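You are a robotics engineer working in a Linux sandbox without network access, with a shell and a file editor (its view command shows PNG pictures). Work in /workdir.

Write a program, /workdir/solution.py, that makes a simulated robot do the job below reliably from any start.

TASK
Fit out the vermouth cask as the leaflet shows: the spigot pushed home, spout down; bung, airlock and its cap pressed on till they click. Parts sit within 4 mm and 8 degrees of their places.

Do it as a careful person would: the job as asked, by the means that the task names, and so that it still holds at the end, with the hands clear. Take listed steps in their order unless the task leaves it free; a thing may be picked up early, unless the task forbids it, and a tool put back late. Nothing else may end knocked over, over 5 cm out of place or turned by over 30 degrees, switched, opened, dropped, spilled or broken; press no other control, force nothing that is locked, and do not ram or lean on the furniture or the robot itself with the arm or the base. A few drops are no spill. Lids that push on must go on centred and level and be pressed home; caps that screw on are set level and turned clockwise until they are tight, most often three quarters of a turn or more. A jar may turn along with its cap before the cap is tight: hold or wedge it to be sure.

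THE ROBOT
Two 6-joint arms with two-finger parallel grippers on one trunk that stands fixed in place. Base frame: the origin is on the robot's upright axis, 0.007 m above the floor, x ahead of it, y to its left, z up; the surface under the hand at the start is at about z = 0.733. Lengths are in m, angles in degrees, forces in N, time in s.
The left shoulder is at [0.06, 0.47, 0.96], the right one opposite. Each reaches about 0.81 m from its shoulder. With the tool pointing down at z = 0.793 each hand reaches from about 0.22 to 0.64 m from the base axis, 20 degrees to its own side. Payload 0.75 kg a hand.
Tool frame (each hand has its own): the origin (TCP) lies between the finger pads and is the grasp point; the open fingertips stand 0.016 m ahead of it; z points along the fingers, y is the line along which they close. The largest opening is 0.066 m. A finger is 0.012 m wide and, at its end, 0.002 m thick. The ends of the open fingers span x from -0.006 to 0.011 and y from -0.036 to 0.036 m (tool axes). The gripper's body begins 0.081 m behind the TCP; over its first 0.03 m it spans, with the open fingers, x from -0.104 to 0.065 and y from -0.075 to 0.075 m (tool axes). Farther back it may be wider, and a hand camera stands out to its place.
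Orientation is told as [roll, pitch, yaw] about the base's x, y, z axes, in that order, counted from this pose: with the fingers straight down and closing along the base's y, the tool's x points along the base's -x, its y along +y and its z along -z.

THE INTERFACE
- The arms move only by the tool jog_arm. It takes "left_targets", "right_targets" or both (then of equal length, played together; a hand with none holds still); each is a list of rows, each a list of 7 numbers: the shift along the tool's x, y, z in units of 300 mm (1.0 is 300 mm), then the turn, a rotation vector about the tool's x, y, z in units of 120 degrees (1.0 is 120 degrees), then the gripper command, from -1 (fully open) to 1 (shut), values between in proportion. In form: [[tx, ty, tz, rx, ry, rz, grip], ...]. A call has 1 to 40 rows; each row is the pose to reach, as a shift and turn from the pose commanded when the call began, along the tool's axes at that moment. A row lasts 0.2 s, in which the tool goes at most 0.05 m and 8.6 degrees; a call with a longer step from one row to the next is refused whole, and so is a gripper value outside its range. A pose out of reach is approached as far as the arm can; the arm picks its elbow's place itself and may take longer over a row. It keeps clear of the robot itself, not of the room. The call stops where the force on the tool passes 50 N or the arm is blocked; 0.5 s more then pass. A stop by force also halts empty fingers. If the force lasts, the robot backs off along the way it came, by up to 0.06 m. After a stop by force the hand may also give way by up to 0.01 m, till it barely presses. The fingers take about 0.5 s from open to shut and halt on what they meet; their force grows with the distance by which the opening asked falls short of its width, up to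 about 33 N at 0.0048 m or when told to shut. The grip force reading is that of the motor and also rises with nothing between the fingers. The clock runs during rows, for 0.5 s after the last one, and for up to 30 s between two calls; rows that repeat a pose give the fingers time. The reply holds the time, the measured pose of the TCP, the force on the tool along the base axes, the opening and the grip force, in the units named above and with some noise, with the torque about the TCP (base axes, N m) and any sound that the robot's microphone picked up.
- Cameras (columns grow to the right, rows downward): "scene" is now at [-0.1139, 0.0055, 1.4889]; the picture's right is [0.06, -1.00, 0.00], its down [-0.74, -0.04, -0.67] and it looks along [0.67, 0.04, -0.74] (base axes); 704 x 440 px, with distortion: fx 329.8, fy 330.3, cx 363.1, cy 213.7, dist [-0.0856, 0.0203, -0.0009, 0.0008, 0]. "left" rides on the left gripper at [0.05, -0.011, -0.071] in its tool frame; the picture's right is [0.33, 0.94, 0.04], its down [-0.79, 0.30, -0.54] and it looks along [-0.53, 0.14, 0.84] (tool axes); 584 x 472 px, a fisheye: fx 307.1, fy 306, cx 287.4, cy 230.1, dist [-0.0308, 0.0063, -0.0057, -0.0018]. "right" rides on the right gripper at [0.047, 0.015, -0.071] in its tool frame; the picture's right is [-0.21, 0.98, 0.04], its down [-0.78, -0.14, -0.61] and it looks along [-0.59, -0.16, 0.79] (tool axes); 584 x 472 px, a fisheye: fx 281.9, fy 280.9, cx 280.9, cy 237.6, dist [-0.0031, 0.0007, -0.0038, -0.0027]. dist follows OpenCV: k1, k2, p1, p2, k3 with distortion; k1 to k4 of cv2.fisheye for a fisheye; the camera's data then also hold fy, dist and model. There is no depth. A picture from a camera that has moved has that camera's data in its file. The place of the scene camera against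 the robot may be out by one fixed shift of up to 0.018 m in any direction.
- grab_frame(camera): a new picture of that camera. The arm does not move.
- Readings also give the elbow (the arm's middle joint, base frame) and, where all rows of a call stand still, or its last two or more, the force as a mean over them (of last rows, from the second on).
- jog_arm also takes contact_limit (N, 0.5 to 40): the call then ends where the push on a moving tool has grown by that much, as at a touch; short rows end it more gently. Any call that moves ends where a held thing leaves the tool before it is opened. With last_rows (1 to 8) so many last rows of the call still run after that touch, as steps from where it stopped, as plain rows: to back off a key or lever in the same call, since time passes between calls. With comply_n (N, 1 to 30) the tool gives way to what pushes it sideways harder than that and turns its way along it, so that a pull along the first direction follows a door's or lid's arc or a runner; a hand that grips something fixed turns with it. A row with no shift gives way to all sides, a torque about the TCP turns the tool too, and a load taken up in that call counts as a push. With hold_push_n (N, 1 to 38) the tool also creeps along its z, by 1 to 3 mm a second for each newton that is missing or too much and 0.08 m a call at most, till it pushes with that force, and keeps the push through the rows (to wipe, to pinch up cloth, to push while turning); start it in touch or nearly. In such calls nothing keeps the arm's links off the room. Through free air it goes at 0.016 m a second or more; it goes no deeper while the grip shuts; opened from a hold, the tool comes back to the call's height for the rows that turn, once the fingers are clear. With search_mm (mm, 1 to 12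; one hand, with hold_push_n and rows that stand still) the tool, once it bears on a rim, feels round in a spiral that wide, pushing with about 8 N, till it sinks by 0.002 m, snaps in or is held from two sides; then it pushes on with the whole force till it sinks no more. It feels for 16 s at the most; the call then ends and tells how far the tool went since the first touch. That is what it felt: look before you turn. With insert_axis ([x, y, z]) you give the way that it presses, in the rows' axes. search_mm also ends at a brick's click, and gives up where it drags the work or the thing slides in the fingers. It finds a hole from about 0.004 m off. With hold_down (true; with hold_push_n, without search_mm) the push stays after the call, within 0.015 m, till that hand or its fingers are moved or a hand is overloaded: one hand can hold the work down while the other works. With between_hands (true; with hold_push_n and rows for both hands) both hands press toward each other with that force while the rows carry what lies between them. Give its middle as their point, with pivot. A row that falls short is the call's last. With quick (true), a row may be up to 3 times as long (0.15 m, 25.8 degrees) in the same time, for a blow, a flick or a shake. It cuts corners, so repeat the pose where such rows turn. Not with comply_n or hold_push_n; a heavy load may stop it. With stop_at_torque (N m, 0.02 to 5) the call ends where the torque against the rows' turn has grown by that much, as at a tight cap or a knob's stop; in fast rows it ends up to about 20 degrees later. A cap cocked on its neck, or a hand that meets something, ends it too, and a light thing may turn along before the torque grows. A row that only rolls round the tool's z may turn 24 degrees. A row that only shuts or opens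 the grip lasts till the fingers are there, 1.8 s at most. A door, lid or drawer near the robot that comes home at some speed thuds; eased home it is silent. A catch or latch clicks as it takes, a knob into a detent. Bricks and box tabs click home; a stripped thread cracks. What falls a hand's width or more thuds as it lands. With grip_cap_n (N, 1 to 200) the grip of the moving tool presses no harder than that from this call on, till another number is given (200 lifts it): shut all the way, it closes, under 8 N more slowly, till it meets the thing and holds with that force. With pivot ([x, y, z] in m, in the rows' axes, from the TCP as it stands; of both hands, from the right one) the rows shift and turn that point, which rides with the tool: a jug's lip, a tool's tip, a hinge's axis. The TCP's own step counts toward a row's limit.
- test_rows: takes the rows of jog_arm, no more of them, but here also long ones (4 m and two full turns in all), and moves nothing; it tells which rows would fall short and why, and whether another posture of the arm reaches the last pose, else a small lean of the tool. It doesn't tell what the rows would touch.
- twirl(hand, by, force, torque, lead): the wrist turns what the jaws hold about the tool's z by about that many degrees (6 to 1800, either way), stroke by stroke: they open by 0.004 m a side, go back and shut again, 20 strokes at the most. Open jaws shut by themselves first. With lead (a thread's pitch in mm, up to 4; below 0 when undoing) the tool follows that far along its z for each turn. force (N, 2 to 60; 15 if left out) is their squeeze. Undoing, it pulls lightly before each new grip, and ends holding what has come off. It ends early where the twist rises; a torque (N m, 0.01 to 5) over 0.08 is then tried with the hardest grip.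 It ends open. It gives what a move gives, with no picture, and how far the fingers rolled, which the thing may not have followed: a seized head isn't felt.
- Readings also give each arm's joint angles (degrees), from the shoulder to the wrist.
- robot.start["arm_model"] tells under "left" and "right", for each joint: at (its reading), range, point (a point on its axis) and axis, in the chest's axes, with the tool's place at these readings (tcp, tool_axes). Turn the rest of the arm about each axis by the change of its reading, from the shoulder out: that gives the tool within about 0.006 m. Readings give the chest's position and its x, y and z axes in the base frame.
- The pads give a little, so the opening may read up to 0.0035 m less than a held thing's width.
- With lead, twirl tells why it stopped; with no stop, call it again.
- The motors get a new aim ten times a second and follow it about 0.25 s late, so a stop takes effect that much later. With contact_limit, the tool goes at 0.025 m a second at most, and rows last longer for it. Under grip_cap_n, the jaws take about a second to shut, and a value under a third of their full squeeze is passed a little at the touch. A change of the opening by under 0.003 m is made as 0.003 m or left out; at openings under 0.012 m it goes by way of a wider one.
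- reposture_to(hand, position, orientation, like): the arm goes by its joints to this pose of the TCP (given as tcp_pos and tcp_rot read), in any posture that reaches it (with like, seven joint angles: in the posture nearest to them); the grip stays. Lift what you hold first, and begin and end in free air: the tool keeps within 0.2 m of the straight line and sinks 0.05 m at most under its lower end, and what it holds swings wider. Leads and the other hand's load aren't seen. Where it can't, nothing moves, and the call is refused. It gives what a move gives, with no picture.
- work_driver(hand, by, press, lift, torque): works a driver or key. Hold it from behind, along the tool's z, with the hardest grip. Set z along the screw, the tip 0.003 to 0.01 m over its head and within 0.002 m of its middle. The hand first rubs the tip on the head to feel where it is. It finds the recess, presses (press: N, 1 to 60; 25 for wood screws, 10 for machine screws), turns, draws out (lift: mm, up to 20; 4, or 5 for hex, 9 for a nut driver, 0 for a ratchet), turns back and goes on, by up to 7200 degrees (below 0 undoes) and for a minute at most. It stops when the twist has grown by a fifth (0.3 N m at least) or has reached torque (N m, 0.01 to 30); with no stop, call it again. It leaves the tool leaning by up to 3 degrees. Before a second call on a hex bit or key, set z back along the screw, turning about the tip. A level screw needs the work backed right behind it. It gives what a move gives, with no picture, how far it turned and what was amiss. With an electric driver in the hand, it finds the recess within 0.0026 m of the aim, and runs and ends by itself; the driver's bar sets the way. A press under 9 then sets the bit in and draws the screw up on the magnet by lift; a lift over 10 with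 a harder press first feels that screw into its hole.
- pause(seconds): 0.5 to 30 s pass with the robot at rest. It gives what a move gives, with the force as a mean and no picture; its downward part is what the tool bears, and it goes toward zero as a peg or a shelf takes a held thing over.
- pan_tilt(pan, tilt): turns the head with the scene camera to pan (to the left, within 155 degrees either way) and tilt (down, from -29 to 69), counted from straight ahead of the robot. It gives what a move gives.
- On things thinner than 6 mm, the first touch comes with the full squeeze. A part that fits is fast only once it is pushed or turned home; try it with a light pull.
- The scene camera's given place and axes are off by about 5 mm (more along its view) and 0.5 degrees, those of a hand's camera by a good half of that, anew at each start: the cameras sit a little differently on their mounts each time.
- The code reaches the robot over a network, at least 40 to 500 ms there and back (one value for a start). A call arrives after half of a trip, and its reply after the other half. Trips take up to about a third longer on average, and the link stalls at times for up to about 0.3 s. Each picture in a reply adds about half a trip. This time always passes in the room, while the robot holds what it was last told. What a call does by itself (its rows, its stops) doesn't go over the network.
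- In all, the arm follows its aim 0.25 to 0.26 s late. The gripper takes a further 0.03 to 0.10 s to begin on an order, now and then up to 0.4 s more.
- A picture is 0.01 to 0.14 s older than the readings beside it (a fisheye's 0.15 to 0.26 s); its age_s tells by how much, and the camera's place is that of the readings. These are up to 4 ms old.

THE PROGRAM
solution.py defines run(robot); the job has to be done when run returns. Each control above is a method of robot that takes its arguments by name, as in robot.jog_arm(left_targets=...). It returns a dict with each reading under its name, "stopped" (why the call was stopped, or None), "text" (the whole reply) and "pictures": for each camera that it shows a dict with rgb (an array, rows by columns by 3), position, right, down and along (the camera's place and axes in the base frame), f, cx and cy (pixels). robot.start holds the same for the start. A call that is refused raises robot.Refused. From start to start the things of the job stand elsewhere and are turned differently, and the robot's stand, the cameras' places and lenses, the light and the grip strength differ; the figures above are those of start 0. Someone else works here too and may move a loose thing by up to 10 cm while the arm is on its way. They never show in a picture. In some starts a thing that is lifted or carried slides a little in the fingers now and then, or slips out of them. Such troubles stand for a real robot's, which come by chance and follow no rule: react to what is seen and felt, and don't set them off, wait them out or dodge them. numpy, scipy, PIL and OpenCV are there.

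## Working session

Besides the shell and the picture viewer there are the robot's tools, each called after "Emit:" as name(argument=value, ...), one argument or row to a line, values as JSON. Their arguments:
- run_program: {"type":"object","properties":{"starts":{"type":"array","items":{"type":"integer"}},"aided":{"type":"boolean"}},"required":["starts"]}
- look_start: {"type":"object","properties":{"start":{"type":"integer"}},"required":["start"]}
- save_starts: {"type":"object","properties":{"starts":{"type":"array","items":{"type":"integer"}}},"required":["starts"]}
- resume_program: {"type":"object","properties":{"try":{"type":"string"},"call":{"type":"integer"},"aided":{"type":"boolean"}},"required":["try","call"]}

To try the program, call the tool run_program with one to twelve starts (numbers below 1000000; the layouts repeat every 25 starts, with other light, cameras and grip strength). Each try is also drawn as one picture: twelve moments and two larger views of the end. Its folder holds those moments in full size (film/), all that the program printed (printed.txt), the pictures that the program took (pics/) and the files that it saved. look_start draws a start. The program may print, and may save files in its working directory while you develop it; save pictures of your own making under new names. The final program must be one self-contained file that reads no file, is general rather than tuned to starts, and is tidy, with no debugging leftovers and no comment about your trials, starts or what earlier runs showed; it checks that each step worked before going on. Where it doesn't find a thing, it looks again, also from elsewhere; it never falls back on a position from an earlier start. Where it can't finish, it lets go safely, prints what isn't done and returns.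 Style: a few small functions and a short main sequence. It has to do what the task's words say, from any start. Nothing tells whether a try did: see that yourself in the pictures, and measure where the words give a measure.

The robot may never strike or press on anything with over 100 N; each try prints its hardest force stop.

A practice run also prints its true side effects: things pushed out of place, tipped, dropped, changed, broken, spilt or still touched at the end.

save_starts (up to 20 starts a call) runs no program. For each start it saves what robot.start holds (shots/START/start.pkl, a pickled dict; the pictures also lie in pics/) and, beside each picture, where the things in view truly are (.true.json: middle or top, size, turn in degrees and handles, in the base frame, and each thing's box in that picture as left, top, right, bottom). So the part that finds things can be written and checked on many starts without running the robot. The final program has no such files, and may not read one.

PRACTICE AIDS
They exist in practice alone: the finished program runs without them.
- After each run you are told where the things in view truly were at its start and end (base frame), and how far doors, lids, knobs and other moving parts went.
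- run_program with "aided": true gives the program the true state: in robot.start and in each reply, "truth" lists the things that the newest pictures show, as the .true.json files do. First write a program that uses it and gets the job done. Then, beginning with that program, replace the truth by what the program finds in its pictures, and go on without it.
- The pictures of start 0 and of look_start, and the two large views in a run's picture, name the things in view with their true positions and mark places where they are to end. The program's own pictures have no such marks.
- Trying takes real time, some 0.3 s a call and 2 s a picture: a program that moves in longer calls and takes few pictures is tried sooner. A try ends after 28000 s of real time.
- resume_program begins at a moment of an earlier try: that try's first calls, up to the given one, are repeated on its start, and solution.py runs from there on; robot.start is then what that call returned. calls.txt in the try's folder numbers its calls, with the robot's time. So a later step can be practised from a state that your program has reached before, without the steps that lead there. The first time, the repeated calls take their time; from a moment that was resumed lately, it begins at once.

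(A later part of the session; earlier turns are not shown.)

Emit:
run_program(
  starts=[100,101,102,103,104,105,106,107,109,110,111,112],
  aided=true,
)

```text
start 100: the program ran to its end; ended at 66 s after 36 calls; force stops 0; side effects: none; picture: runs/010_start100/film.png
truly, at the start (base frame, m): vermouth cask middle [0.46, -0.038, 0.827], turned -94.0 degrees; wooden spigot middle [0.644, 0.282, 0.746], turned -44.0 degrees; spigot handle middle [0.407, 0.121, 0.752], turned -90.0 degrees; copper drip cup middle [0.357, 0.243, 0.746], turned 59.0 degrees; airlock float middle [0.561, -0.212, 0.758], turned -90.0 degrees; bored bung middle [0.272, -0.377, 0.746], turned -157.0 degrees; airlock body middle [0.307, -0.155, 0.752], turned 87.0 degrees; airlock cap middle [0.28, -0.238, 0.746], turned 161.0 degrees; tap rest middle [0.579, 0.169, 0.753], turned -97.0 degrees; fittings block middle [0.46, -0.346, 0.744], turned -83.0 degrees
truly, at the end (base frame, m): vermouth cask middle [0.46, -0.038, 0.827], turned -94.0 degrees; wooden spigot middle [0.644, 0.282, 0.746], turned -44.0 degrees; spigot handle middle [0.407, 0.121, 0.752], turned -90.0 degrees; copper drip cup middle [0.357, 0.243, 0.746], turned 59.0 degrees; airlock float middle [0.561, -0.212, 0.758], turned -90.0 degrees; bored bung middle [0.272, -0.377, 0.746], turned -157.0 degrees; airlock body middle [0.307, -0.155, 0.752], turned 87.0 degrees; airlock cap middle [0.28, -0.238, 0.746], turned 161.0 degrees; fittings block middle [0.46, -0.346, 0.744], turned -83.0 degrees

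start 101: the program ran to its end; ended at 64 s after 36 calls; force stops 0; side effects: none; picture: runs/010_start101/film.png
truly, at the start (base frame, m): vermouth cask middle [0.392, 0.012, 0.834], turned -103.0 degrees; wooden spigot middle [0.397, 0.303, 0.753], turned -15.0 degrees; spigot handle middle [0.342, 0.23, 0.761], turned 36.0 degrees; copper drip cup middle [0.218, -0.342, 0.754], turned -88.0 degrees; airlock float middle [0.239, -0.222, 0.766], turned 152.0 degrees; bored bung middle [0.237, -0.063, 0.754], turned 136.0 degrees; airlock body middle [0.514, -0.171, 0.76], turned -89.0 degrees; airlock cap middle [0.502, 0.188, 0.754], turned 28.0 degrees; tap rest middle [0.437, 0.237, 0.761], turned -99.0 degrees; fittings block middle [0.406, -0.249, 0.78], turned -88.0 degrees; leaflet middle [0.657, 0.129, 0.87], turned -100.0 degrees
truly, at the end (base frame, m): vermouth cask middle [0.392, 0.012, 0.834], turned -103.0 degrees; wooden spigot middle [0.397, 0.303, 0.753], turned -15.0 degrees; spigot handle middle [0.342, 0.23, 0.761], turned 36.0 degrees; copper drip cup middle [0.218, -0.342, 0.754], turned -88.0 degrees; airlock float middle [0.239, -0.222, 0.766], turned 152.0 degrees; bored bung middle [0.237, -0.063, 0.754], turned 136.0 degrees; airlock body middle [0.514, -0.171, 0.76], turned -89.0 degrees; airlock cap middle [0.502, 0.188, 0.754], turned 28.0 degrees; fittings block middle [0.406, -0.249, 0.78], turned -88.0 degrees; tap rest middle [0.437, 0.237, 0.761], turned -99.0 degrees

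start 102: the program ran to its end; ended at 68 s after 36 calls; force stops 0; side effects: none; picture: runs/010_start102/film.png
truly, at the start (base frame, m): 
truly, at the end (base frame, m): vermouth cask middle [0.364, 0.101, 0.835], turned -80.0 degrees; wooden spigot middle [0.36, 0.469, 0.752], turned -49.0 degrees; spigot handle middle [0.511, -0.102, 0.759], turned 180.0 degrees; copper drip cup middle [0.315, -0.185, 0.752], turned 76.0 degrees; airlock float middle [0.648, -0.169, 0.764], turned 75.0 degrees; bored bung middle [0.282, -0.085, 0.752], turned -120.0 degrees; airlock body middle [0.519, -0.258, 0.758], turned -5.0 degrees; airlock cap middle [0.291, 0.294, 0.752], turned -121.0 degrees; tap rest middle [0.431, 0.344, 0.759], turned -145.0 degrees

start 103: the program ran to its end; ended at 72 s after 36 calls; force stops 0; side effects: none; picture: runs/010_start103/film.png
truly, at the start (base frame, m): vermouth cask middle [0.459, 0.181, 0.828], turned -109.0 degrees; wooden spigot middle [0.43, 0.37, 0.746], turned 56.0 degrees; spigot handle middle [0.256, -0.026, 0.753], turned 122.0 degrees; copper drip cup middle [0.605, 0.344, 0.746], turned -3.0 degrees; airlock float middle [0.366, 0.026, 0.758], turned 120.0 degrees; bored bung middle [0.447, -0.264, 0.746], turned 168.0 degrees; airlock body middle [0.48, 0.03, 0.752], turned 131.0 degrees; airlock cap middle [0.347, -0.155, 0.746], turned 153.0 degrees; fittings block middle [0.496, -0.154, 0.744], turned -65.0 degrees; tap rest middle [0.525, 0.323, 0.753], turned -100.0 degrees
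truly, at the end (base frame, m): vermouth cask middle [0.459, 0.181, 0.828], turned -109.0 degrees; wooden spigot middle [0.43, 0.37, 0.746], turned 56.0 degrees; spigot handle middle [0.256, -0.026, 0.753], turned 122.0 degrees; copper drip cup middle [0.605, 0.344, 0.746], turned -3.0 degrees; airlock float middle [0.366, 0.026, 0.758], turned 120.0 degrees; bored bung middle [0.447, -0.264, 0.746], turned 168.0 degrees; airlock body middle [0.48, 0.03, 0.752], turned 131.0 degrees; airlock cap middle [0.347, -0.155, 0.746], turned 153.0 degrees; tap rest middle [0.525, 0.323, 0.753], turned -100.0 degrees

start 104: the program ran to its end; ended at 73 s after 36 calls; force stops 0; side effects: none; picture: runs/010_start104/film.png
truly, at the start (base frame, m): vermouth cask middle [0.332, 0.129, 0.832], turned -103.0 degrees; wooden spigot middle [0.262, 0.385, 0.752], turned -177.0 degrees; spigot handle middle [0.593, -0.083, 0.758], turned 102.0 degrees; copper drip cup middle [0.314, -0.15, 0.752], turned -25.0 degrees; airlock float middle [0.263, -0.045, 0.764], turned -17.0 degrees; bored bung middle [0.473, -0.242, 0.752], turned -54.0 degrees; airlock body middle [0.324, -0.266, 0.757], turned 21.0 degrees; airlock cap middle [0.22, 0.311, 0.752], turned -38.0 degrees; fittings block middle [0.477, -0.091, 0.75], turned -52.0 degrees; tap rest middle [0.338, 0.299, 0.759], turned -136.0 degrees; leaflet middle [0.601, 0.286, 0.868], turned -81.0 degrees
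truly, at the end (base frame, m): vermouth cask middle [0.332, 0.129, 0.832], turned -103.0 degrees; wooden spigot middle [0.262, 0.385, 0.752], turned -177.0 degrees; spigot handle middle [0.593, -0.083, 0.758], turned 102.0 degrees; copper drip cup middle [0.314, -0.15, 0.752], turned -25.0 degrees; airlock float middle [0.263, -0.045, 0.764], turned -17.0 degrees; bored bung middle [0.473, -0.242, 0.752], turned -54.0 degrees; airlock body middle [0.324, -0.266, 0.757], turned 21.0 degrees; airlock cap middle [0.22, 0.311, 0.752], turned -38.0 degrees; tap rest middle [0.338, 0.299, 0.759], turned -136.0 degrees

start 105: the program ran to its end; ended at 68 s after 36 calls; force stops 0; side effects: none; picture: runs/010_start105/film.png
truly, at the start (base frame, m): vermouth cask middle [0.341, 0.093, 0.843], turned -81.0 degrees; wooden spigot middle [0.384, 0.257, 0.762], turned 21.0 degrees; spigot handle middle [0.557, -0.067, 0.769], turned 95.0 degrees; copper drip cup middle [0.235, 0.371, 0.762], turned 175.0 degrees; airlock float middle [0.299, -0.025, 0.774], turned -168.0 degrees; bored bung middle [0.445, -0.213, 0.762], turned -86.0 degrees; airlock body middle [0.227, -0.156, 0.768], turned 104.0 degrees; airlock cap middle [0.374, -0.153, 0.762], turned 26.0 degrees; fittings block middle [0.483, -0.092, 0.76], turned -81.0 degrees; tap rest middle [0.331, 0.349, 0.769], turned -79.0 degrees
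truly, at the end (base frame, m): vermouth cask middle [0.341, 0.093, 0.843], turned -81.0 degrees; wooden spigot middle [0.384, 0.257, 0.762], turned 21.0 degrees; spigot handle middle [0.557, -0.067, 0.769], turned 95.0 degrees; copper drip cup middle [0.235, 0.371, 0.762], turned 175.0 degrees; airlock float middle [0.299, -0.025, 0.774], turned -168.0 degrees; bored bung middle [0.445, -0.213, 0.762], turned -86.0 degrees; airlock body middle [0.227, -0.156, 0.768], turned 104.0 degrees; airlock cap middle [0.374, -0.153, 0.762], turned 26.0 degrees; tap rest middle [0.331, 0.349, 0.769], turned -79.0 degrees; leaflet middle [0.553, 0.363, 0.878], turned -81.0 degrees

start 106: the program ran to its end; ended at 74 s after 36 calls; force stops 0; side effects: none; picture: runs/010_start106/film.png
truly, at the start (base frame, m): vermouth cask middle [0.379, 0.101, 0.836], turned -87.0 degrees; wooden spigot middle [0.449, 0.38, 0.746], turned 78.0 degrees; spigot handle middle [0.271, -0.229, 0.754], turned 108.0 degrees; copper drip cup middle [0.327, -0.047, 0.746], turned 138.0 degrees; airlock float middle [0.569, -0.174, 0.759], turned -72.0 degrees; bored bung middle [0.535, -0.108, 0.746], turned -137.0 degrees; airlock body middle [0.427, -0.255, 0.757], turned -130.0 degrees; airlock cap middle [0.315, 0.241, 0.746], turned 0.0 degrees; fittings block middle [0.441, -0.144, 0.744], turned -85.0 degrees
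truly, at the end (base frame, m): vermouth cask middle [0.379, 0.101, 0.836], turned -87.0 degrees; wooden spigot middle [0.449, 0.38, 0.746], turned 78.0 degrees; spigot handle middle [0.271, -0.229, 0.754], turned 108.0 degrees; copper drip cup middle [0.327, -0.047, 0.746], turned 138.0 degrees; airlock float middle [0.569, -0.174, 0.759], turned -72.0 degrees; bored bung middle [0.535, -0.108, 0.746], turned -137.0 degrees; airlock body middle [0.427, -0.255, 0.757], turned -130.0 degrees; airlock cap middle [0.315, 0.241, 0.746], turned 0.0 degrees; tap rest middle [0.366, 0.382, 0.754], turned -69.0 degrees

start 107: the program ran to its end; ended at 77 s after 36 calls; force stops 0; side effects: none; picture: runs/010_start107/film.png
truly, at the start (base frame, m): vermouth cask middle [0.347, 0.111, 0.834], turned -98.0 degrees; wooden spigot middle [0.295, 0.344, 0.744], turned 74.0 degrees; spigot handle middle [0.38, -0.244, 0.751], turned 113.0 degrees; copper drip cup middle [0.253, 0.361, 0.744], turned -138.0 degrees; airlock float middle [0.344, -0.281, 0.757], turned 62.0 degrees; bored bung middle [0.227, -0.215, 0.744], turned -169.0 degrees; airlock body middle [0.42, -0.023, 0.75], turned -42.0 degrees; airlock cap middle [0.321, -0.148, 0.744], turned 80.0 degrees; fittings block middle [0.456, -0.173, 0.742], turned -91.0 degrees; tap rest middle [0.446, 0.333, 0.752], turned -57.0 degrees; leaflet middle [0.662, 0.213, 0.856], turned -93.0 degrees
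truly, at the end (base frame, m): vermouth cask middle [0.347, 0.111, 0.834], turned -98.0 degrees; wooden spigot middle [0.295, 0.344, 0.744], turned 74.0 degrees; spigot handle middle [0.38, -0.244, 0.751], turned 113.0 degrees; copper drip cup middle [0.253, 0.361, 0.744], turned -138.0 degrees; airlock float middle [0.344, -0.281, 0.757], turned 62.0 degrees; bored bung middle [0.227, -0.215, 0.744], turned -169.0 degrees; airlock body middle [0.42, -0.023, 0.75], turned -42.0 degrees; airlock cap middle [0.321, -0.148, 0.744], turned 80.0 degrees; tap rest middle [0.446, 0.333, 0.752], turned -57.0 degrees; bread tray middle [0.575, -0.656, 0.747], turned 110.0 degrees

start 109: the program ran to its end; ended at 66 s after 36 calls; force stops 0; side effects: none; picture: runs/010_start109/film.png
truly, at the start (base frame, m): vermouth cask middle [0.44, 0.154, 0.836], turned -105.0 degrees; wooden spigot middle [0.542, 0.281, 0.754], turned -119.0 degrees; spigot handle middle [0.249, -0.203, 0.757], turned -159.0 degrees; copper drip cup middle [0.333, 0.412, 0.75], turned -108.0 degrees; airlock float middle [0.337, -0.005, 0.763], turned 57.0 degrees; bored bung middle [0.395, 0.008, 0.75], turned -102.0 degrees; airlock body middle [0.236, -0.066, 0.756], turned 121.0 degrees; airlock cap middle [0.547, 0.011, 0.75], turned -51.0 degrees; fittings block middle [0.494, -0.175, 0.748], turned -121.0 degrees
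truly, at the end (base frame, m): vermouth cask middle [0.44, 0.154, 0.836], turned -105.0 degrees; wooden spigot middle [0.542, 0.281, 0.754], turned -119.0 degrees; spigot handle middle [0.249, -0.203, 0.757], turned -159.0 degrees; copper drip cup middle [0.333, 0.412, 0.75], turned -108.0 degrees; airlock float middle [0.337, -0.005, 0.763], turned 57.0 degrees; bored bung middle [0.395, 0.008, 0.75], turned -102.0 degrees; airlock body middle [0.236, -0.066, 0.756], turned 121.0 degrees; airlock cap middle [0.547, 0.011, 0.75], turned -51.0 degrees; tap rest middle [0.495, 0.318, 0.758], turned -107.0 degrees

start 110: the program ran to its end; ended at 63 s after 36 calls; force stops 0; side effects: none; picture: runs/010_start110/film.png
truly, at the start (base frame, m): vermouth cask middle [0.492, 0.091, 0.84], turned -89.0 degrees; wooden spigot middle [0.483, 0.36, 0.755], turned -82.0 degrees; spigot handle middle [0.31, -0.222, 0.762], turned -18.0 degrees; copper drip cup middle [0.506, 0.265, 0.755], turned -20.0 degrees; airlock float middle [0.418, -0.108, 0.767], turned -38.0 degrees; bored bung middle [0.334, -0.121, 0.755], turned 137.0 degrees; airlock body middle [0.249, -0.212, 0.761], turned 66.0 degrees; airlock cap middle [0.657, -0.174, 0.755], turned -177.0 degrees; fittings block middle [0.541, -0.211, 0.753], turned -79.0 degrees
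truly, at the end (base frame, m): vermouth cask middle [0.492, 0.091, 0.84], turned -89.0 degrees; wooden spigot middle [0.483, 0.36, 0.755], turned -82.0 degrees; spigot handle middle [0.31, -0.222, 0.762], turned -18.0 degrees; copper drip cup middle [0.506, 0.265, 0.755], turned -20.0 degrees; airlock body middle [0.249, -0.212, 0.761], turned 66.0 degrees

start 111: the program ran to its end; ended at 69 s after 36 calls; force stops 0; side effects: none; picture: runs/010_start111/film.png
truly, at the start (base frame, m): vermouth cask middle [0.394, 0.13, 0.833], turned -70.0 degrees; wooden spigot middle [0.406, 0.284, 0.75], turned -158.0 degrees; spigot handle middle [0.474, -0.044, 0.757], turned 176.0 degrees; copper drip cup middle [0.237, 0.408, 0.75], turned 155.0 degrees; airlock float middle [0.363, -0.056, 0.762], turned 43.0 degrees; bored bung middle [0.61, -0.171, 0.75], turned 125.0 degrees; airlock cap middle [0.407, -0.211, 0.75], turned -89.0 degrees; tap rest middle [0.311, 0.349, 0.757], turned -99.0 degrees; leaflet middle [0.524, 0.431, 0.873], turned -58.0 degrees; fittings block middle [0.586, -0.045, 0.748], turned -71.0 degrees
truly, at the end (base frame, m): vermouth cask middle [0.394, 0.13, 0.833], turned -70.0 degrees; copper drip cup middle [0.237, 0.408, 0.75], turned 155.0 degrees; leaflet middle [0.524, 0.431, 0.873], turned -58.0 degrees; tap rest middle [0.311, 0.349, 0.757], turned -99.0 degrees

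start 112: the program ran to its end; ended at 70 s after 36 calls; force stops 0; side effects: none; picture: runs/010_start112/film.png
truly, at the start (base frame, m): vermouth cask middle [0.381, 0.04, 0.837], turned -79.0 degrees; wooden spigot middle [0.445, 0.287, 0.751], turned 44.0 degrees; spigot handle middle [0.274, -0.223, 0.758], turned 65.0 degrees; copper drip cup middle [0.286, 0.324, 0.751], turned -38.0 degrees; airlock float middle [0.349, -0.216, 0.764], turned -45.0 degrees; bored bung middle [0.54, -0.1, 0.751], turned 3.0 degrees; airlock body middle [0.333, -0.091, 0.757], turned -179.0 degrees; airlock cap middle [0.528, -0.331, 0.751], turned -108.0 degrees; tap rest middle [0.489, 0.225, 0.759], turned -92.0 degrees; leaflet middle [0.654, 0.221, 0.863], turned -92.0 degrees; fittings block middle [0.476, -0.225, 0.749], turned -112.0 degrees
truly, at the end (base frame, m): vermouth cask middle [0.381, 0.04, 0.837], turned -79.0 degrees; wooden spigot middle [0.445, 0.287, 0.751], turned 44.0 degrees; spigot handle middle [0.274, -0.223, 0.758], turned 65.0 degrees; copper drip cup middle [0.286, 0.324, 0.751], turned -38.0 degrees; airlock float middle [0.349, -0.216, 0.764], turned -45.0 degrees; bored bung middle [0.54, -0.1, 0.751], turned 3.0 degrees; airlock body middle [0.333, -0.091, 0.757], turned -179.0 degrees; airlock cap middle [0.528, -0.331, 0.751], turned -108.0 degrees
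```

Emit:
run_program(
  starts=[113,114,115,118,119,121,122,123,124],
  aided=true,
)

```text
start 113: the program ran to its end; ended at 62 s after 36 calls; force stops 0; side effects: none; picture: runs/011_start113/film.png
truly, at the start (base frame, m): vermouth cask middle [0.426, 0.184, 0.838], turned -95.0 degrees; wooden spigot middle [0.492, 0.355, 0.75], turned 78.0 degrees; spigot handle middle [0.559, -0.174, 0.757], turned 12.0 degrees; copper drip cup middle [0.25, 0.43, 0.75], turned -131.0 degrees; airlock float middle [0.614, 0.116, 0.763], turned -139.0 degrees; bored bung middle [0.441, 0.012, 0.75], turned -49.0 degrees; airlock body middle [0.452, -0.067, 0.756], turned 125.0 degrees; airlock cap middle [0.33, 0.02, 0.75], turned 37.0 degrees; fittings block middle [0.559, -0.051, 0.748], turned -78.0 degrees; tap rest middle [0.444, 0.432, 0.758], turned -85.0 degrees; leaflet middle [0.675, 0.387, 0.862], turned -77.0 degrees
truly, at the end (base frame, m): vermouth cask middle [0.426, 0.184, 0.838], turned -95.0 degrees; wooden spigot middle [0.492, 0.355, 0.75], turned 78.0 degrees; spigot handle middle [0.559, -0.174, 0.757], turned 12.0 degrees; copper drip cup middle [0.25, 0.43, 0.75], turned -131.0 degrees; airlock float middle [0.614, 0.116, 0.763], turned -139.0 degrees; bored bung middle [0.441, 0.012, 0.75], turned -49.0 degrees; airlock body middle [0.452, -0.067, 0.756], turned 125.0 degrees; airlock cap middle [0.33, 0.02, 0.75], turned 37.0 degrees; tap rest middle [0.444, 0.432, 0.758], turned -85.0 degrees

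start 114: the program ran to its end; ended at 65 s after 36 calls; force stops 0; side effects: none; picture: runs/011_start114/film.png
truly, at the start (base frame, m): vermouth cask middle [0.347, 0.046, 0.837], turned 180.0 degrees; wooden spigot middle [0.381, 0.343, 0.756], turned 165.0 degrees; spigot handle middle [0.32, -0.237, 0.763], turned 3.0 degrees; copper drip cup middle [0.273, 0.309, 0.756], turned 9.0 degrees; airlock float middle [0.613, -0.064, 0.768], turned -93.0 degrees; bored bung middle [0.202, -0.276, 0.756], turned -91.0 degrees; airlock body middle [0.498, -0.016, 0.762], turned -50.0 degrees; airlock cap middle [0.295, -0.307, 0.756], turned -60.0 degrees; fittings block middle [0.419, -0.267, 0.782], turned -151.0 degrees; tap rest middle [0.486, 0.225, 0.763], turned -90.0 degrees; leaflet middle [0.684, 0.194, 0.873], turned -99.0 degrees
truly, at the end (base frame, m): vermouth cask middle [0.347, 0.046, 0.837], turned 180.0 degrees; wooden spigot middle [0.381, 0.343, 0.756], turned 165.0 degrees; spigot handle middle [0.32, -0.237, 0.763], turned 3.0 degrees; copper drip cup middle [0.273, 0.309, 0.756], turned 9.0 degrees; airlock float middle [0.613, -0.064, 0.768], turned -93.0 degrees; bored bung middle [0.202, -0.276, 0.756], turned -91.0 degrees; airlock body middle [0.498, -0.016, 0.762], turned -50.0 degrees; airlock cap middle [0.295, -0.307, 0.756], turned -60.0 degrees; fittings block middle [0.419, -0.267, 0.782], turned -151.0 degrees

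start 115: the program ran to its end; ended at 71 s after 36 calls; force stops 0; side effects: none; picture: runs/011_start115/film.png
truly, at the start (base frame, m): vermouth cask middle [0.406, 0.202, 0.833], turned -72.0 degrees; wooden spigot middle [0.347, 0.345, 0.752], turned -46.0 degrees; spigot handle middle [0.414, 0.094, 0.759], turned 125.0 degrees; copper drip cup middle [0.284, 0.459, 0.752], turned -103.0 degrees; airlock float middle [0.632, -0.082, 0.764], turned -140.0 degrees; bored bung middle [0.48, -0.164, 0.752], turned 180.0 degrees; airlock body middle [0.296, -0.048, 0.758], turned 174.0 degrees; airlock cap middle [0.386, -0.128, 0.752], turned -120.0 degrees; tap rest middle [0.415, 0.459, 0.759], turned -29.0 degrees; fittings block middle [0.504, -0.043, 0.75], turned -62.0 degrees; leaflet middle [0.678, 0.387, 0.88], turned -78.0 degrees
truly, at the end (base frame, m): vermouth cask middle [0.406, 0.202, 0.833], turned -72.0 degrees; wooden spigot middle [0.347, 0.345, 0.752], turned -46.0 degrees; spigot handle middle [0.414, 0.094, 0.759], turned 125.0 degrees; copper drip cup middle [0.284, 0.459, 0.752], turned -103.0 degrees; airlock float middle [0.632, -0.082, 0.764], turned -140.0 degrees; bored bung middle [0.48, -0.164, 0.752], turned 180.0 degrees; airlock body middle [0.296, -0.048, 0.758], turned 174.0 degrees; airlock cap middle [0.386, -0.128, 0.752], turned -120.0 degrees; tap rest middle [0.415, 0.459, 0.759], turned -29.0 degrees

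start 118: the program ran to its end; ended at 67 s after 36 calls; force stops 0; side effects: none; picture: runs/011_start118/film.png
truly, at the start (base frame, m): vermouth cask middle [0.397, -0.001, 0.839], turned -105.0 degrees; wooden spigot middle [0.574, 0.152, 0.753], turned -113.0 degrees; spigot handle middle [0.323, -0.2, 0.76], turned 22.0 degrees; copper drip cup middle [0.304, 0.171, 0.753], turned 22.0 degrees; airlock float middle [0.424, -0.119, 0.765], turned -146.0 degrees; bored bung middle [0.197, -0.172, 0.753], turned 79.0 degrees; airlock body middle [0.374, -0.383, 0.759], turned 126.0 degrees; airlock cap middle [0.266, -0.296, 0.753], turned -159.0 degrees; fittings block middle [0.428, -0.254, 0.751], turned -136.0 degrees; tap rest middle [0.438, 0.254, 0.76], turned -147.0 degrees
truly, at the end (base frame, m): vermouth cask middle [0.397, -0.001, 0.839], turned -105.0 degrees; wooden spigot middle [0.574, 0.152, 0.753], turned -113.0 degrees; spigot handle middle [0.323, -0.2, 0.76], turned 22.0 degrees; copper drip cup middle [0.304, 0.171, 0.753], turned 22.0 degrees; airlock float middle [0.424, -0.119, 0.765], turned -146.0 degrees; bored bung middle [0.197, -0.172, 0.753], turned 79.0 degrees; airlock body middle [0.374, -0.383, 0.759], turned 126.0 degrees; airlock cap middle [0.266, -0.296, 0.753], turned -159.0 degrees; fittings block middle [0.428, -0.254, 0.751], turned -136.0 degrees; tap rest middle [0.438, 0.254, 0.76], turned -147.0 degrees

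start 119: the program ran to its end; ended at 67 s after 36 calls; force stops 0; side effects: none; picture: runs/011_start119/film.png
truly, at the start (base frame, m): vermouth cask middle [0.35, 0.024, 0.833], turned -82.0 degrees; wooden spigot middle [0.451, 0.142, 0.748], turned -154.0 degrees; spigot handle middle [0.284, -0.142, 0.755], turned 63.0 degrees; copper drip cup middle [0.25, 0.198, 0.749], turned -85.0 degrees; airlock float middle [0.348, -0.085, 0.761], turned -145.0 degrees; bored bung middle [0.33, -0.191, 0.748], turned -179.0 degrees; airlock body middle [0.315, -0.255, 0.754], turned -157.0 degrees; airlock cap middle [0.464, -0.306, 0.748], turned -95.0 degrees; fittings block middle [0.476, -0.166, 0.746], turned -101.0 degrees; tap rest middle [0.375, 0.274, 0.756], turned -133.0 degrees; leaflet middle [0.602, 0.309, 0.877], turned -80.0 degrees
truly, at the end (base frame, m): vermouth cask middle [0.35, 0.024, 0.833], turned -82.0 degrees; wooden spigot middle [0.451, 0.142, 0.748], turned -154.0 degrees; spigot handle middle [0.284, -0.142, 0.755], turned 63.0 degrees; copper drip cup middle [0.25, 0.198, 0.749], turned -85.0 degrees; airlock float middle [0.348, -0.085, 0.761], turned -145.0 degrees; bored bung middle [0.33, -0.191, 0.748], turned -179.0 degrees; airlock body middle [0.315, -0.255, 0.754], turned -157.0 degrees; airlock cap middle [0.464, -0.306, 0.748], turned -95.0 degrees; tap rest middle [0.375, 0.274, 0.756], turned -133.0 degrees; leaflet middle [0.602, 0.309, 0.877], turned -80.0 degrees

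start 121: the program ran to its end; ended at 62 s after 36 calls; force stops 0; side effects: none; picture: runs/011_start121/film.png
truly, at the start (base frame, m): vermouth cask middle [0.347, 0.179, 0.841], turned -88.0 degrees; wooden spigot middle [0.368, 0.5, 0.755], turned 5.0 degrees; spigot handle middle [0.573, -0.202, 0.762], turned -164.0 degrees; copper drip cup middle [0.458, 0.318, 0.755], turned 137.0 degrees; airlock float middle [0.376, -0.187, 0.768], turned 104.0 degrees; bored bung middle [0.33, 0.044, 0.755], turned -56.0 degrees; airlock body middle [0.255, -0.14, 0.761], turned -38.0 degrees; airlock cap middle [0.594, 0.071, 0.755], turned -128.0 degrees; fittings block middle [0.481, -0.045, 0.782], turned -110.0 degrees; tap rest middle [0.365, 0.353, 0.763], turned -79.0 degrees; leaflet middle [0.628, 0.376, 0.885], turned -81.0 degrees
truly, at the end (base frame, m): vermouth cask middle [0.347, 0.179, 0.841], turned -88.0 degrees; wooden spigot middle [0.368, 0.5, 0.755], turned 5.0 degrees; spigot handle middle [0.573, -0.202, 0.762], turned -164.0 degrees; copper drip cup middle [0.458, 0.318, 0.755], turned 137.0 degrees; airlock float middle [0.376, -0.187, 0.768], turned 104.0 degrees; bored bung middle [0.33, 0.044, 0.755], turned -56.0 degrees; airlock body middle [0.255, -0.14, 0.761], turned -38.0 degrees; airlock cap middle [0.594, 0.071, 0.755], turned -128.0 degrees; tap rest middle [0.365, 0.353, 0.763], turned -79.0 degrees; leaflet middle [0.628, 0.376, 0.885], turned -81.0 degrees

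start 122: the program ran to its end; ended at 70 s after 36 calls; force stops 0; side effects: none; picture: runs/011_start122/film.png
truly, at the start (base frame, m): vermouth cask middle [0.481, 0.104, 0.845], turned -87.0 degrees; wooden spigot middle [0.635, 0.43, 0.757], turned -69.0 degrees; spigot handle middle [0.467, -0.001, 0.766], turned -129.0 degrees; copper drip cup middle [0.439, -0.087, 0.759], turned 122.0 degrees; airlock float middle [0.358, -0.025, 0.772], turned -179.0 degrees; bored bung middle [0.507, -0.27, 0.759], turned -176.0 degrees; airlock body middle [0.358, -0.098, 0.765], turned -100.0 degrees; airlock cap middle [0.384, 0.32, 0.759], turned 96.0 degrees; fittings block middle [0.558, -0.126, 0.757], turned -79.0 degrees
truly, at the end (base frame, m): vermouth cask middle [0.481, 0.104, 0.845], turned -87.0 degrees; wooden spigot middle [0.635, 0.43, 0.757], turned -69.0 degrees; spigot handle middle [0.467, -0.001, 0.766], turned -129.0 degrees; copper drip cup middle [0.439, -0.087, 0.759], turned 122.0 degrees; airlock float middle [0.358, -0.025, 0.772], turned -179.0 degrees; bored bung middle [0.507, -0.27, 0.759], turned -176.0 degrees; airlock body middle [0.358, -0.098, 0.765], turned -100.0 degrees; airlock cap middle [0.384, 0.32, 0.759], turned 96.0 degrees

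start 123: the program ran to its end; ended at 73 s after 36 calls; force stops 0; side effects: none; picture: runs/011_start123/film.png
truly, at the start (base frame, m): vermouth cask middle [0.462, 0.053, 0.838], turned -91.0 degrees; wooden spigot middle [0.585, 0.203, 0.756], turned -23.0 degrees; spigot handle middle [0.448, -0.117, 0.763], turned 94.0 degrees; copper drip cup middle [0.503, -0.073, 0.757], turned -63.0 degrees; airlock float middle [0.374, -0.32, 0.768], turned 31.0 degrees; bored bung middle [0.389, -0.173, 0.756], turned -1.0 degrees; airlock body middle [0.637, -0.082, 0.762], turned 133.0 degrees; airlock cap middle [0.33, 0.171, 0.756], turned 48.0 degrees; fittings block middle [0.526, -0.218, 0.754], turned -84.0 degrees
truly, at the end (base frame, m): vermouth cask middle [0.462, 0.053, 0.838], turned -91.0 degrees; wooden spigot middle [0.585, 0.203, 0.756], turned -23.0 degrees; spigot handle middle [0.448, -0.117, 0.763], turned 94.0 degrees; copper drip cup middle [0.503, -0.073, 0.757], turned -63.0 degrees; airlock float middle [0.374, -0.32, 0.768], turned 31.0 degrees; bored bung middle [0.389, -0.173, 0.756], turned -1.0 degrees; airlock body middle [0.637, -0.082, 0.762], turned 133.0 degrees; airlock cap middle [0.33, 0.171, 0.756], turned 48.0 degrees; tap rest middle [0.523, 0.295, 0.763], turned -81.0 degrees

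start 124: the program ran to its end; ended at 80 s after 36 calls; force stops 0; side effects: none; picture: runs/011_start124/film.png
truly, at the start (base frame, m): vermouth cask middle [0.409, 0.057, 0.838], turned -102.0 degrees; wooden spigot middle [0.381, 0.146, 0.757], turned 162.0 degrees; spigot handle middle [0.316, -0.124, 0.764], turned -13.0 degrees; copper drip cup middle [0.518, 0.236, 0.758], turned 57.0 degrees; airlock float middle [0.37, -0.1, 0.769], turned 75.0 degrees; bored bung middle [0.457, -0.062, 0.757], turned -99.0 degrees; airlock body middle [0.298, -0.28, 0.763], turned -72.0 degrees; airlock cap middle [0.407, -0.305, 0.757], turned -156.0 degrees; fittings block middle [0.428, -0.181, 0.783], turned -96.0 degrees; tap rest middle [0.422, 0.32, 0.765], turned -45.0 degrees
truly, at the end (base frame, m): vermouth cask middle [0.409, 0.057, 0.838], turned -102.0 degrees; wooden spigot middle [0.381, 0.146, 0.757], turned 162.0 degrees; spigot handle middle [0.316, -0.124, 0.764], turned -13.0 degrees; copper drip cup middle [0.518, 0.236, 0.758], turned 57.0 degrees; airlock float middle [0.37, -0.1, 0.769], turned 75.0 degrees; bored bung middle [0.457, -0.062, 0.757], turned -99.0 degrees; airlock body middle [0.298, -0.28, 0.763], turned -72.0 degrees; airlock cap middle [0.407, -0.305, 0.757], turned -156.0 degrees; tap rest middle [0.422, 0.32, 0.765], turned -45.0 degrees
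```

```bash
cd /workdir; ls; ls dev; cat dev/lib.py
```

```text
dev
pics
runs
shots
solution.py
start0
__pycache__
a1.py
a2.py
a3.py
a4.py
a5.py
a6.py
a7.py
a8.py
ba.py
closeup_run.py
lib.py
m0.jpg
m1.jpg
m2.jpg
m3.jpg
mont.py
plot.py
tab.py
v.jpg
v2.jpg
import numpy as np, pickle, time, cv2
from scipy.spatial.transform import Rotation as Rot
np.set_printoptions(precision=4,suppress=True,linewidth=200)
R0=np.diag([-1.,1,-1]); D=np.pi/180
def rpy(r): return Rot.from_euler('xyz',r,degrees=True).as_matrix()@R0
def to_rpy(R): return Rot.from_matrix(R@R0).as_euler('xyz',degrees=True)
def Rz(a): c,s=np.cos(a),np.sin(a); return np.array([[c,-s,0],[s,c,0],[0,0,1]])
def Ry(a): c,s=np.cos(a),np.sin(a); return np.array([[c,0,s],[0,1,0],[-s,0,c]])
def Rx(a): c,s=np.cos(a),np.sin(a); return np.array([[1,0,0],[0,c,-s],[0,s,c]])
def rv(v): return cv2.Rodrigues(np.asarray(v,float))[0]
def logR(R): return Rot.from_matrix(R).as_rotvec()
def TT(R=np.eye(3),p=(0,0,0)): T=np.eye(4);T[:3,:3]=R;T[:3,3]=p;return T
inv=np.linalg.inv;norm=np.linalg.norm
def unit(v): v=np.asarray(v,float);return v/norm(v,axis=-1,keepdims=True)
def app(T,P): return np.asarray(P)@T[:3,:3].T+T[:3,3]
SH={'left':np.array([.06,.47,.96]),'right':np.array([.06,-.47,.96])}
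UP=np.array([.05955,0,.3]);L1=norm(UP);L2=.3;L3=.1997;OFF=np.arctan2(UP[0],UP[2])
LO=np.array([-175,-104,14,-175,-105,-175])*D;HI=np.array([175,70,178,175,126,175])*D
def canon(side,q):
    s=1 if side=='right' else -1
    return np.array(q)[[0,1,3,4,5,6]]*D*[s,1,1,s,1,s]
def fk(side,a,full=False):
    R1=Rz(a[0]);R2=R1@Ry(a[1]);e=SH[side]+R2@UP;R3=R2@Ry(a[2]);w=e+R3[:,2]*L2
    R4=R3@Rz(a[3]);R5=R4@Ry(a[4]);R6=R5@Rz(a[5]);T=TT(R6,w+L3*R6[:,2])
    if full: return T,np.array([SH[side],SH[side],e,w,w,w]),np.array([R1[:,2],R2[:,1],R3[:,1],R4[:,2],R5[:,1],R6[:,2]])
    return T
def ik(side,T,near=None):
    w=T[:3,3]-L3*T[:3,2]-SH[side];d=norm(w);c=(d*d-L1*L1-L2*L2)/(2*L1*L2)
    if abs(c)>1: return None
    b=np.arccos(c);a1=np.arctan2(w[1],w[0])
    a2=np.arctan2(np.hypot(w[0],w[1]),w[2])-np.arctan2(L2*np.sin(b),L1+L2*c)-OFF;a3=b+OFF
    M=(Rz(a1)@Ry(a2+a3)).T@T[:3,:3]
    a=np.array([a1,a2,a3,np.arctan2(M[1,2],M[0,2]),np.arccos(np.clip(M[2,2],-1,1)),np.arctan2(M[2,1],-M[2,0])])
    if near is not None:
        f=a.copy();f[4]*=-1;f[[3,5]]-=np.sign(f[[3,5]])*np.pi
        if norm(f-near)<norm(a-near): a=f
    return a
def ok(a): return a is not None and (a>LO+.03).all() and (a<HI-.03).all()
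def camT(p):
    M=np.array([p['right'],p['down'],p['along']]).T;u,_,v=np.linalg.svd(M);return TT(u@v,p['position'])
def project(p,P):
    P=np.asarray(P);r=np.hypot(P[...,0],P[...,1])+1e-12;t=np.arctan2(r,P[...,2]);k=p['dist'];t2=np.minimum(t*t,1.7)
    d=t*(1+t2*(k[0]+t2*(k[1]+t2*(k[2]+t2*k[3]))))/r
    return np.stack([p['cx']+p['f']*d*P[...,0],p['cy']+p['fy']*d*P[...,1]],-1)
def unproject(p,uv):
    uv=np.asarray(uv,float);x=(uv[...,0]-p['cx'])/p['f'];y=(uv[...,1]-p['cy'])/p['fy'];d=np.hypot(x,y)+1e-12;t=d.copy();k=p['dist']
    for _ in range(12):
        t2=np.minimum(t*t,1.7);t=d/(1+t2*(k[0]+t2*(k[1]+t2*(k[2]+t2*k[3]))))
    return np.stack([np.sin(t)*x/d,np.sin(t)*y/d,np.cos(t)],-1)
LOG=[]
def save(): pickle.dump(LOG,open('log.pkl','wb'))
class Arm:
    def __init__(s,robot,side):
        s.robot=robot;s.side=side;s.take(robot.start);s.cmd=s.T.copy();s.g=-1
        s.mount=inv(s.T)@camT(robot.start['pictures'][side])
    def take(s,r):
        s.r=r;s.T=TT(rpy(r[s.side+'_tcp_rot']),r[s.side+'_tcp_pos']);s.a=canon(s.side,r[s.side+'_joint angles'])
    def play(s,Ts,g=None,hold=2,**kw):
        if g is not None:s.g=g
        Ts=list(Ts)+[Ts[-1]]*hold
        for i in range(0,len(Ts),40):
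            rows=[]
            for T in Ts[i:i+40]:
                d=inv(s.cmd)@T;rows.append([float(x) for x in [*(d[:3,3]/.3),*(logR(d[:3,:3])/D/120),s.g]])
            s.take(s.robot.jog_arm(**{s.side+'_targets':rows},**kw));s.cmd=T.copy()
            LOG.append(dict(kind='move',side=s.side,cmd=s.cmd,T=s.T,a=s.a,r=s.r))
            if s.r['stopped']: print('STOP',s.r['stopped']);break
    def line(s,T,step=.04,**kw):
        d=inv(s.cmd)@T;w=logR(d[:3,:3]);n=int(max(norm(d[:3,3])/step,norm(w)/D/8))+1
        s.play([s.cmd@TT(rv(w*k/n),d[:3,3]*k/n) for k in range(1,n+1)],**kw)
    def joint(s,a,**kw):
        a0=ik(s.side,s.cmd,s.a)
        for n in range(1,200):
            Ts=[s.cmd]+[fk(s.side,a0+(a-a0)*k/n) for k in range(1,n+1)]
            ds=[inv(A)@B for A,B in zip(Ts,Ts[1:])]
            if all(norm(d[:3,3])<.04 and norm(logR(d[:3,:3]))<8*D for d in ds):break
        s.play(Ts[1:],**kw)
    def look(s,tag=''):
        r=s.robot.grab_frame(camera=s.side);p=r['pictures'][s.side]
        LOG.append(dict(kind='pic',tag=tag,side=s.side,cmd=s.cmd,T=s.T,a=s.a,pic=p,truth=r.get('truth'),w=s.r[s.side+'_gripper_width']))
        return p
    def sync(s,T):
        s.take(s.robot.reposture_to(hand=s.side,position=[float(x) for x in T[:3,3]],orientation=[float(x) for x in to_rpy(T[:3,:3])],like=s.r[s.side+'_joint angles']));s.cmd=T.copy()
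        LOG.append(dict(kind='move',side=s.side,cmd=s.cmd,T=s.T,a=s.a,r=s.r))
    def show(s,tag=''):
        r=s.r;print(tag,'t',r['t'],'cmd',np.round(s.cmd[:3,3],4),np.round(to_rpy(s.cmd[:3,:3]),1),'got',r[s.side+'_tcp_pos'],r[s.side+'_tcp_rot'],r.get(s.side+'_mean force',r[s.side+'_ft_force']),r[s.side+'_gripper_width'],r['stopped'],[l for l in r['text'].split('\n') if not l.startswith(('left','right','chest','head','t:'))],list(r['pictures']))
```

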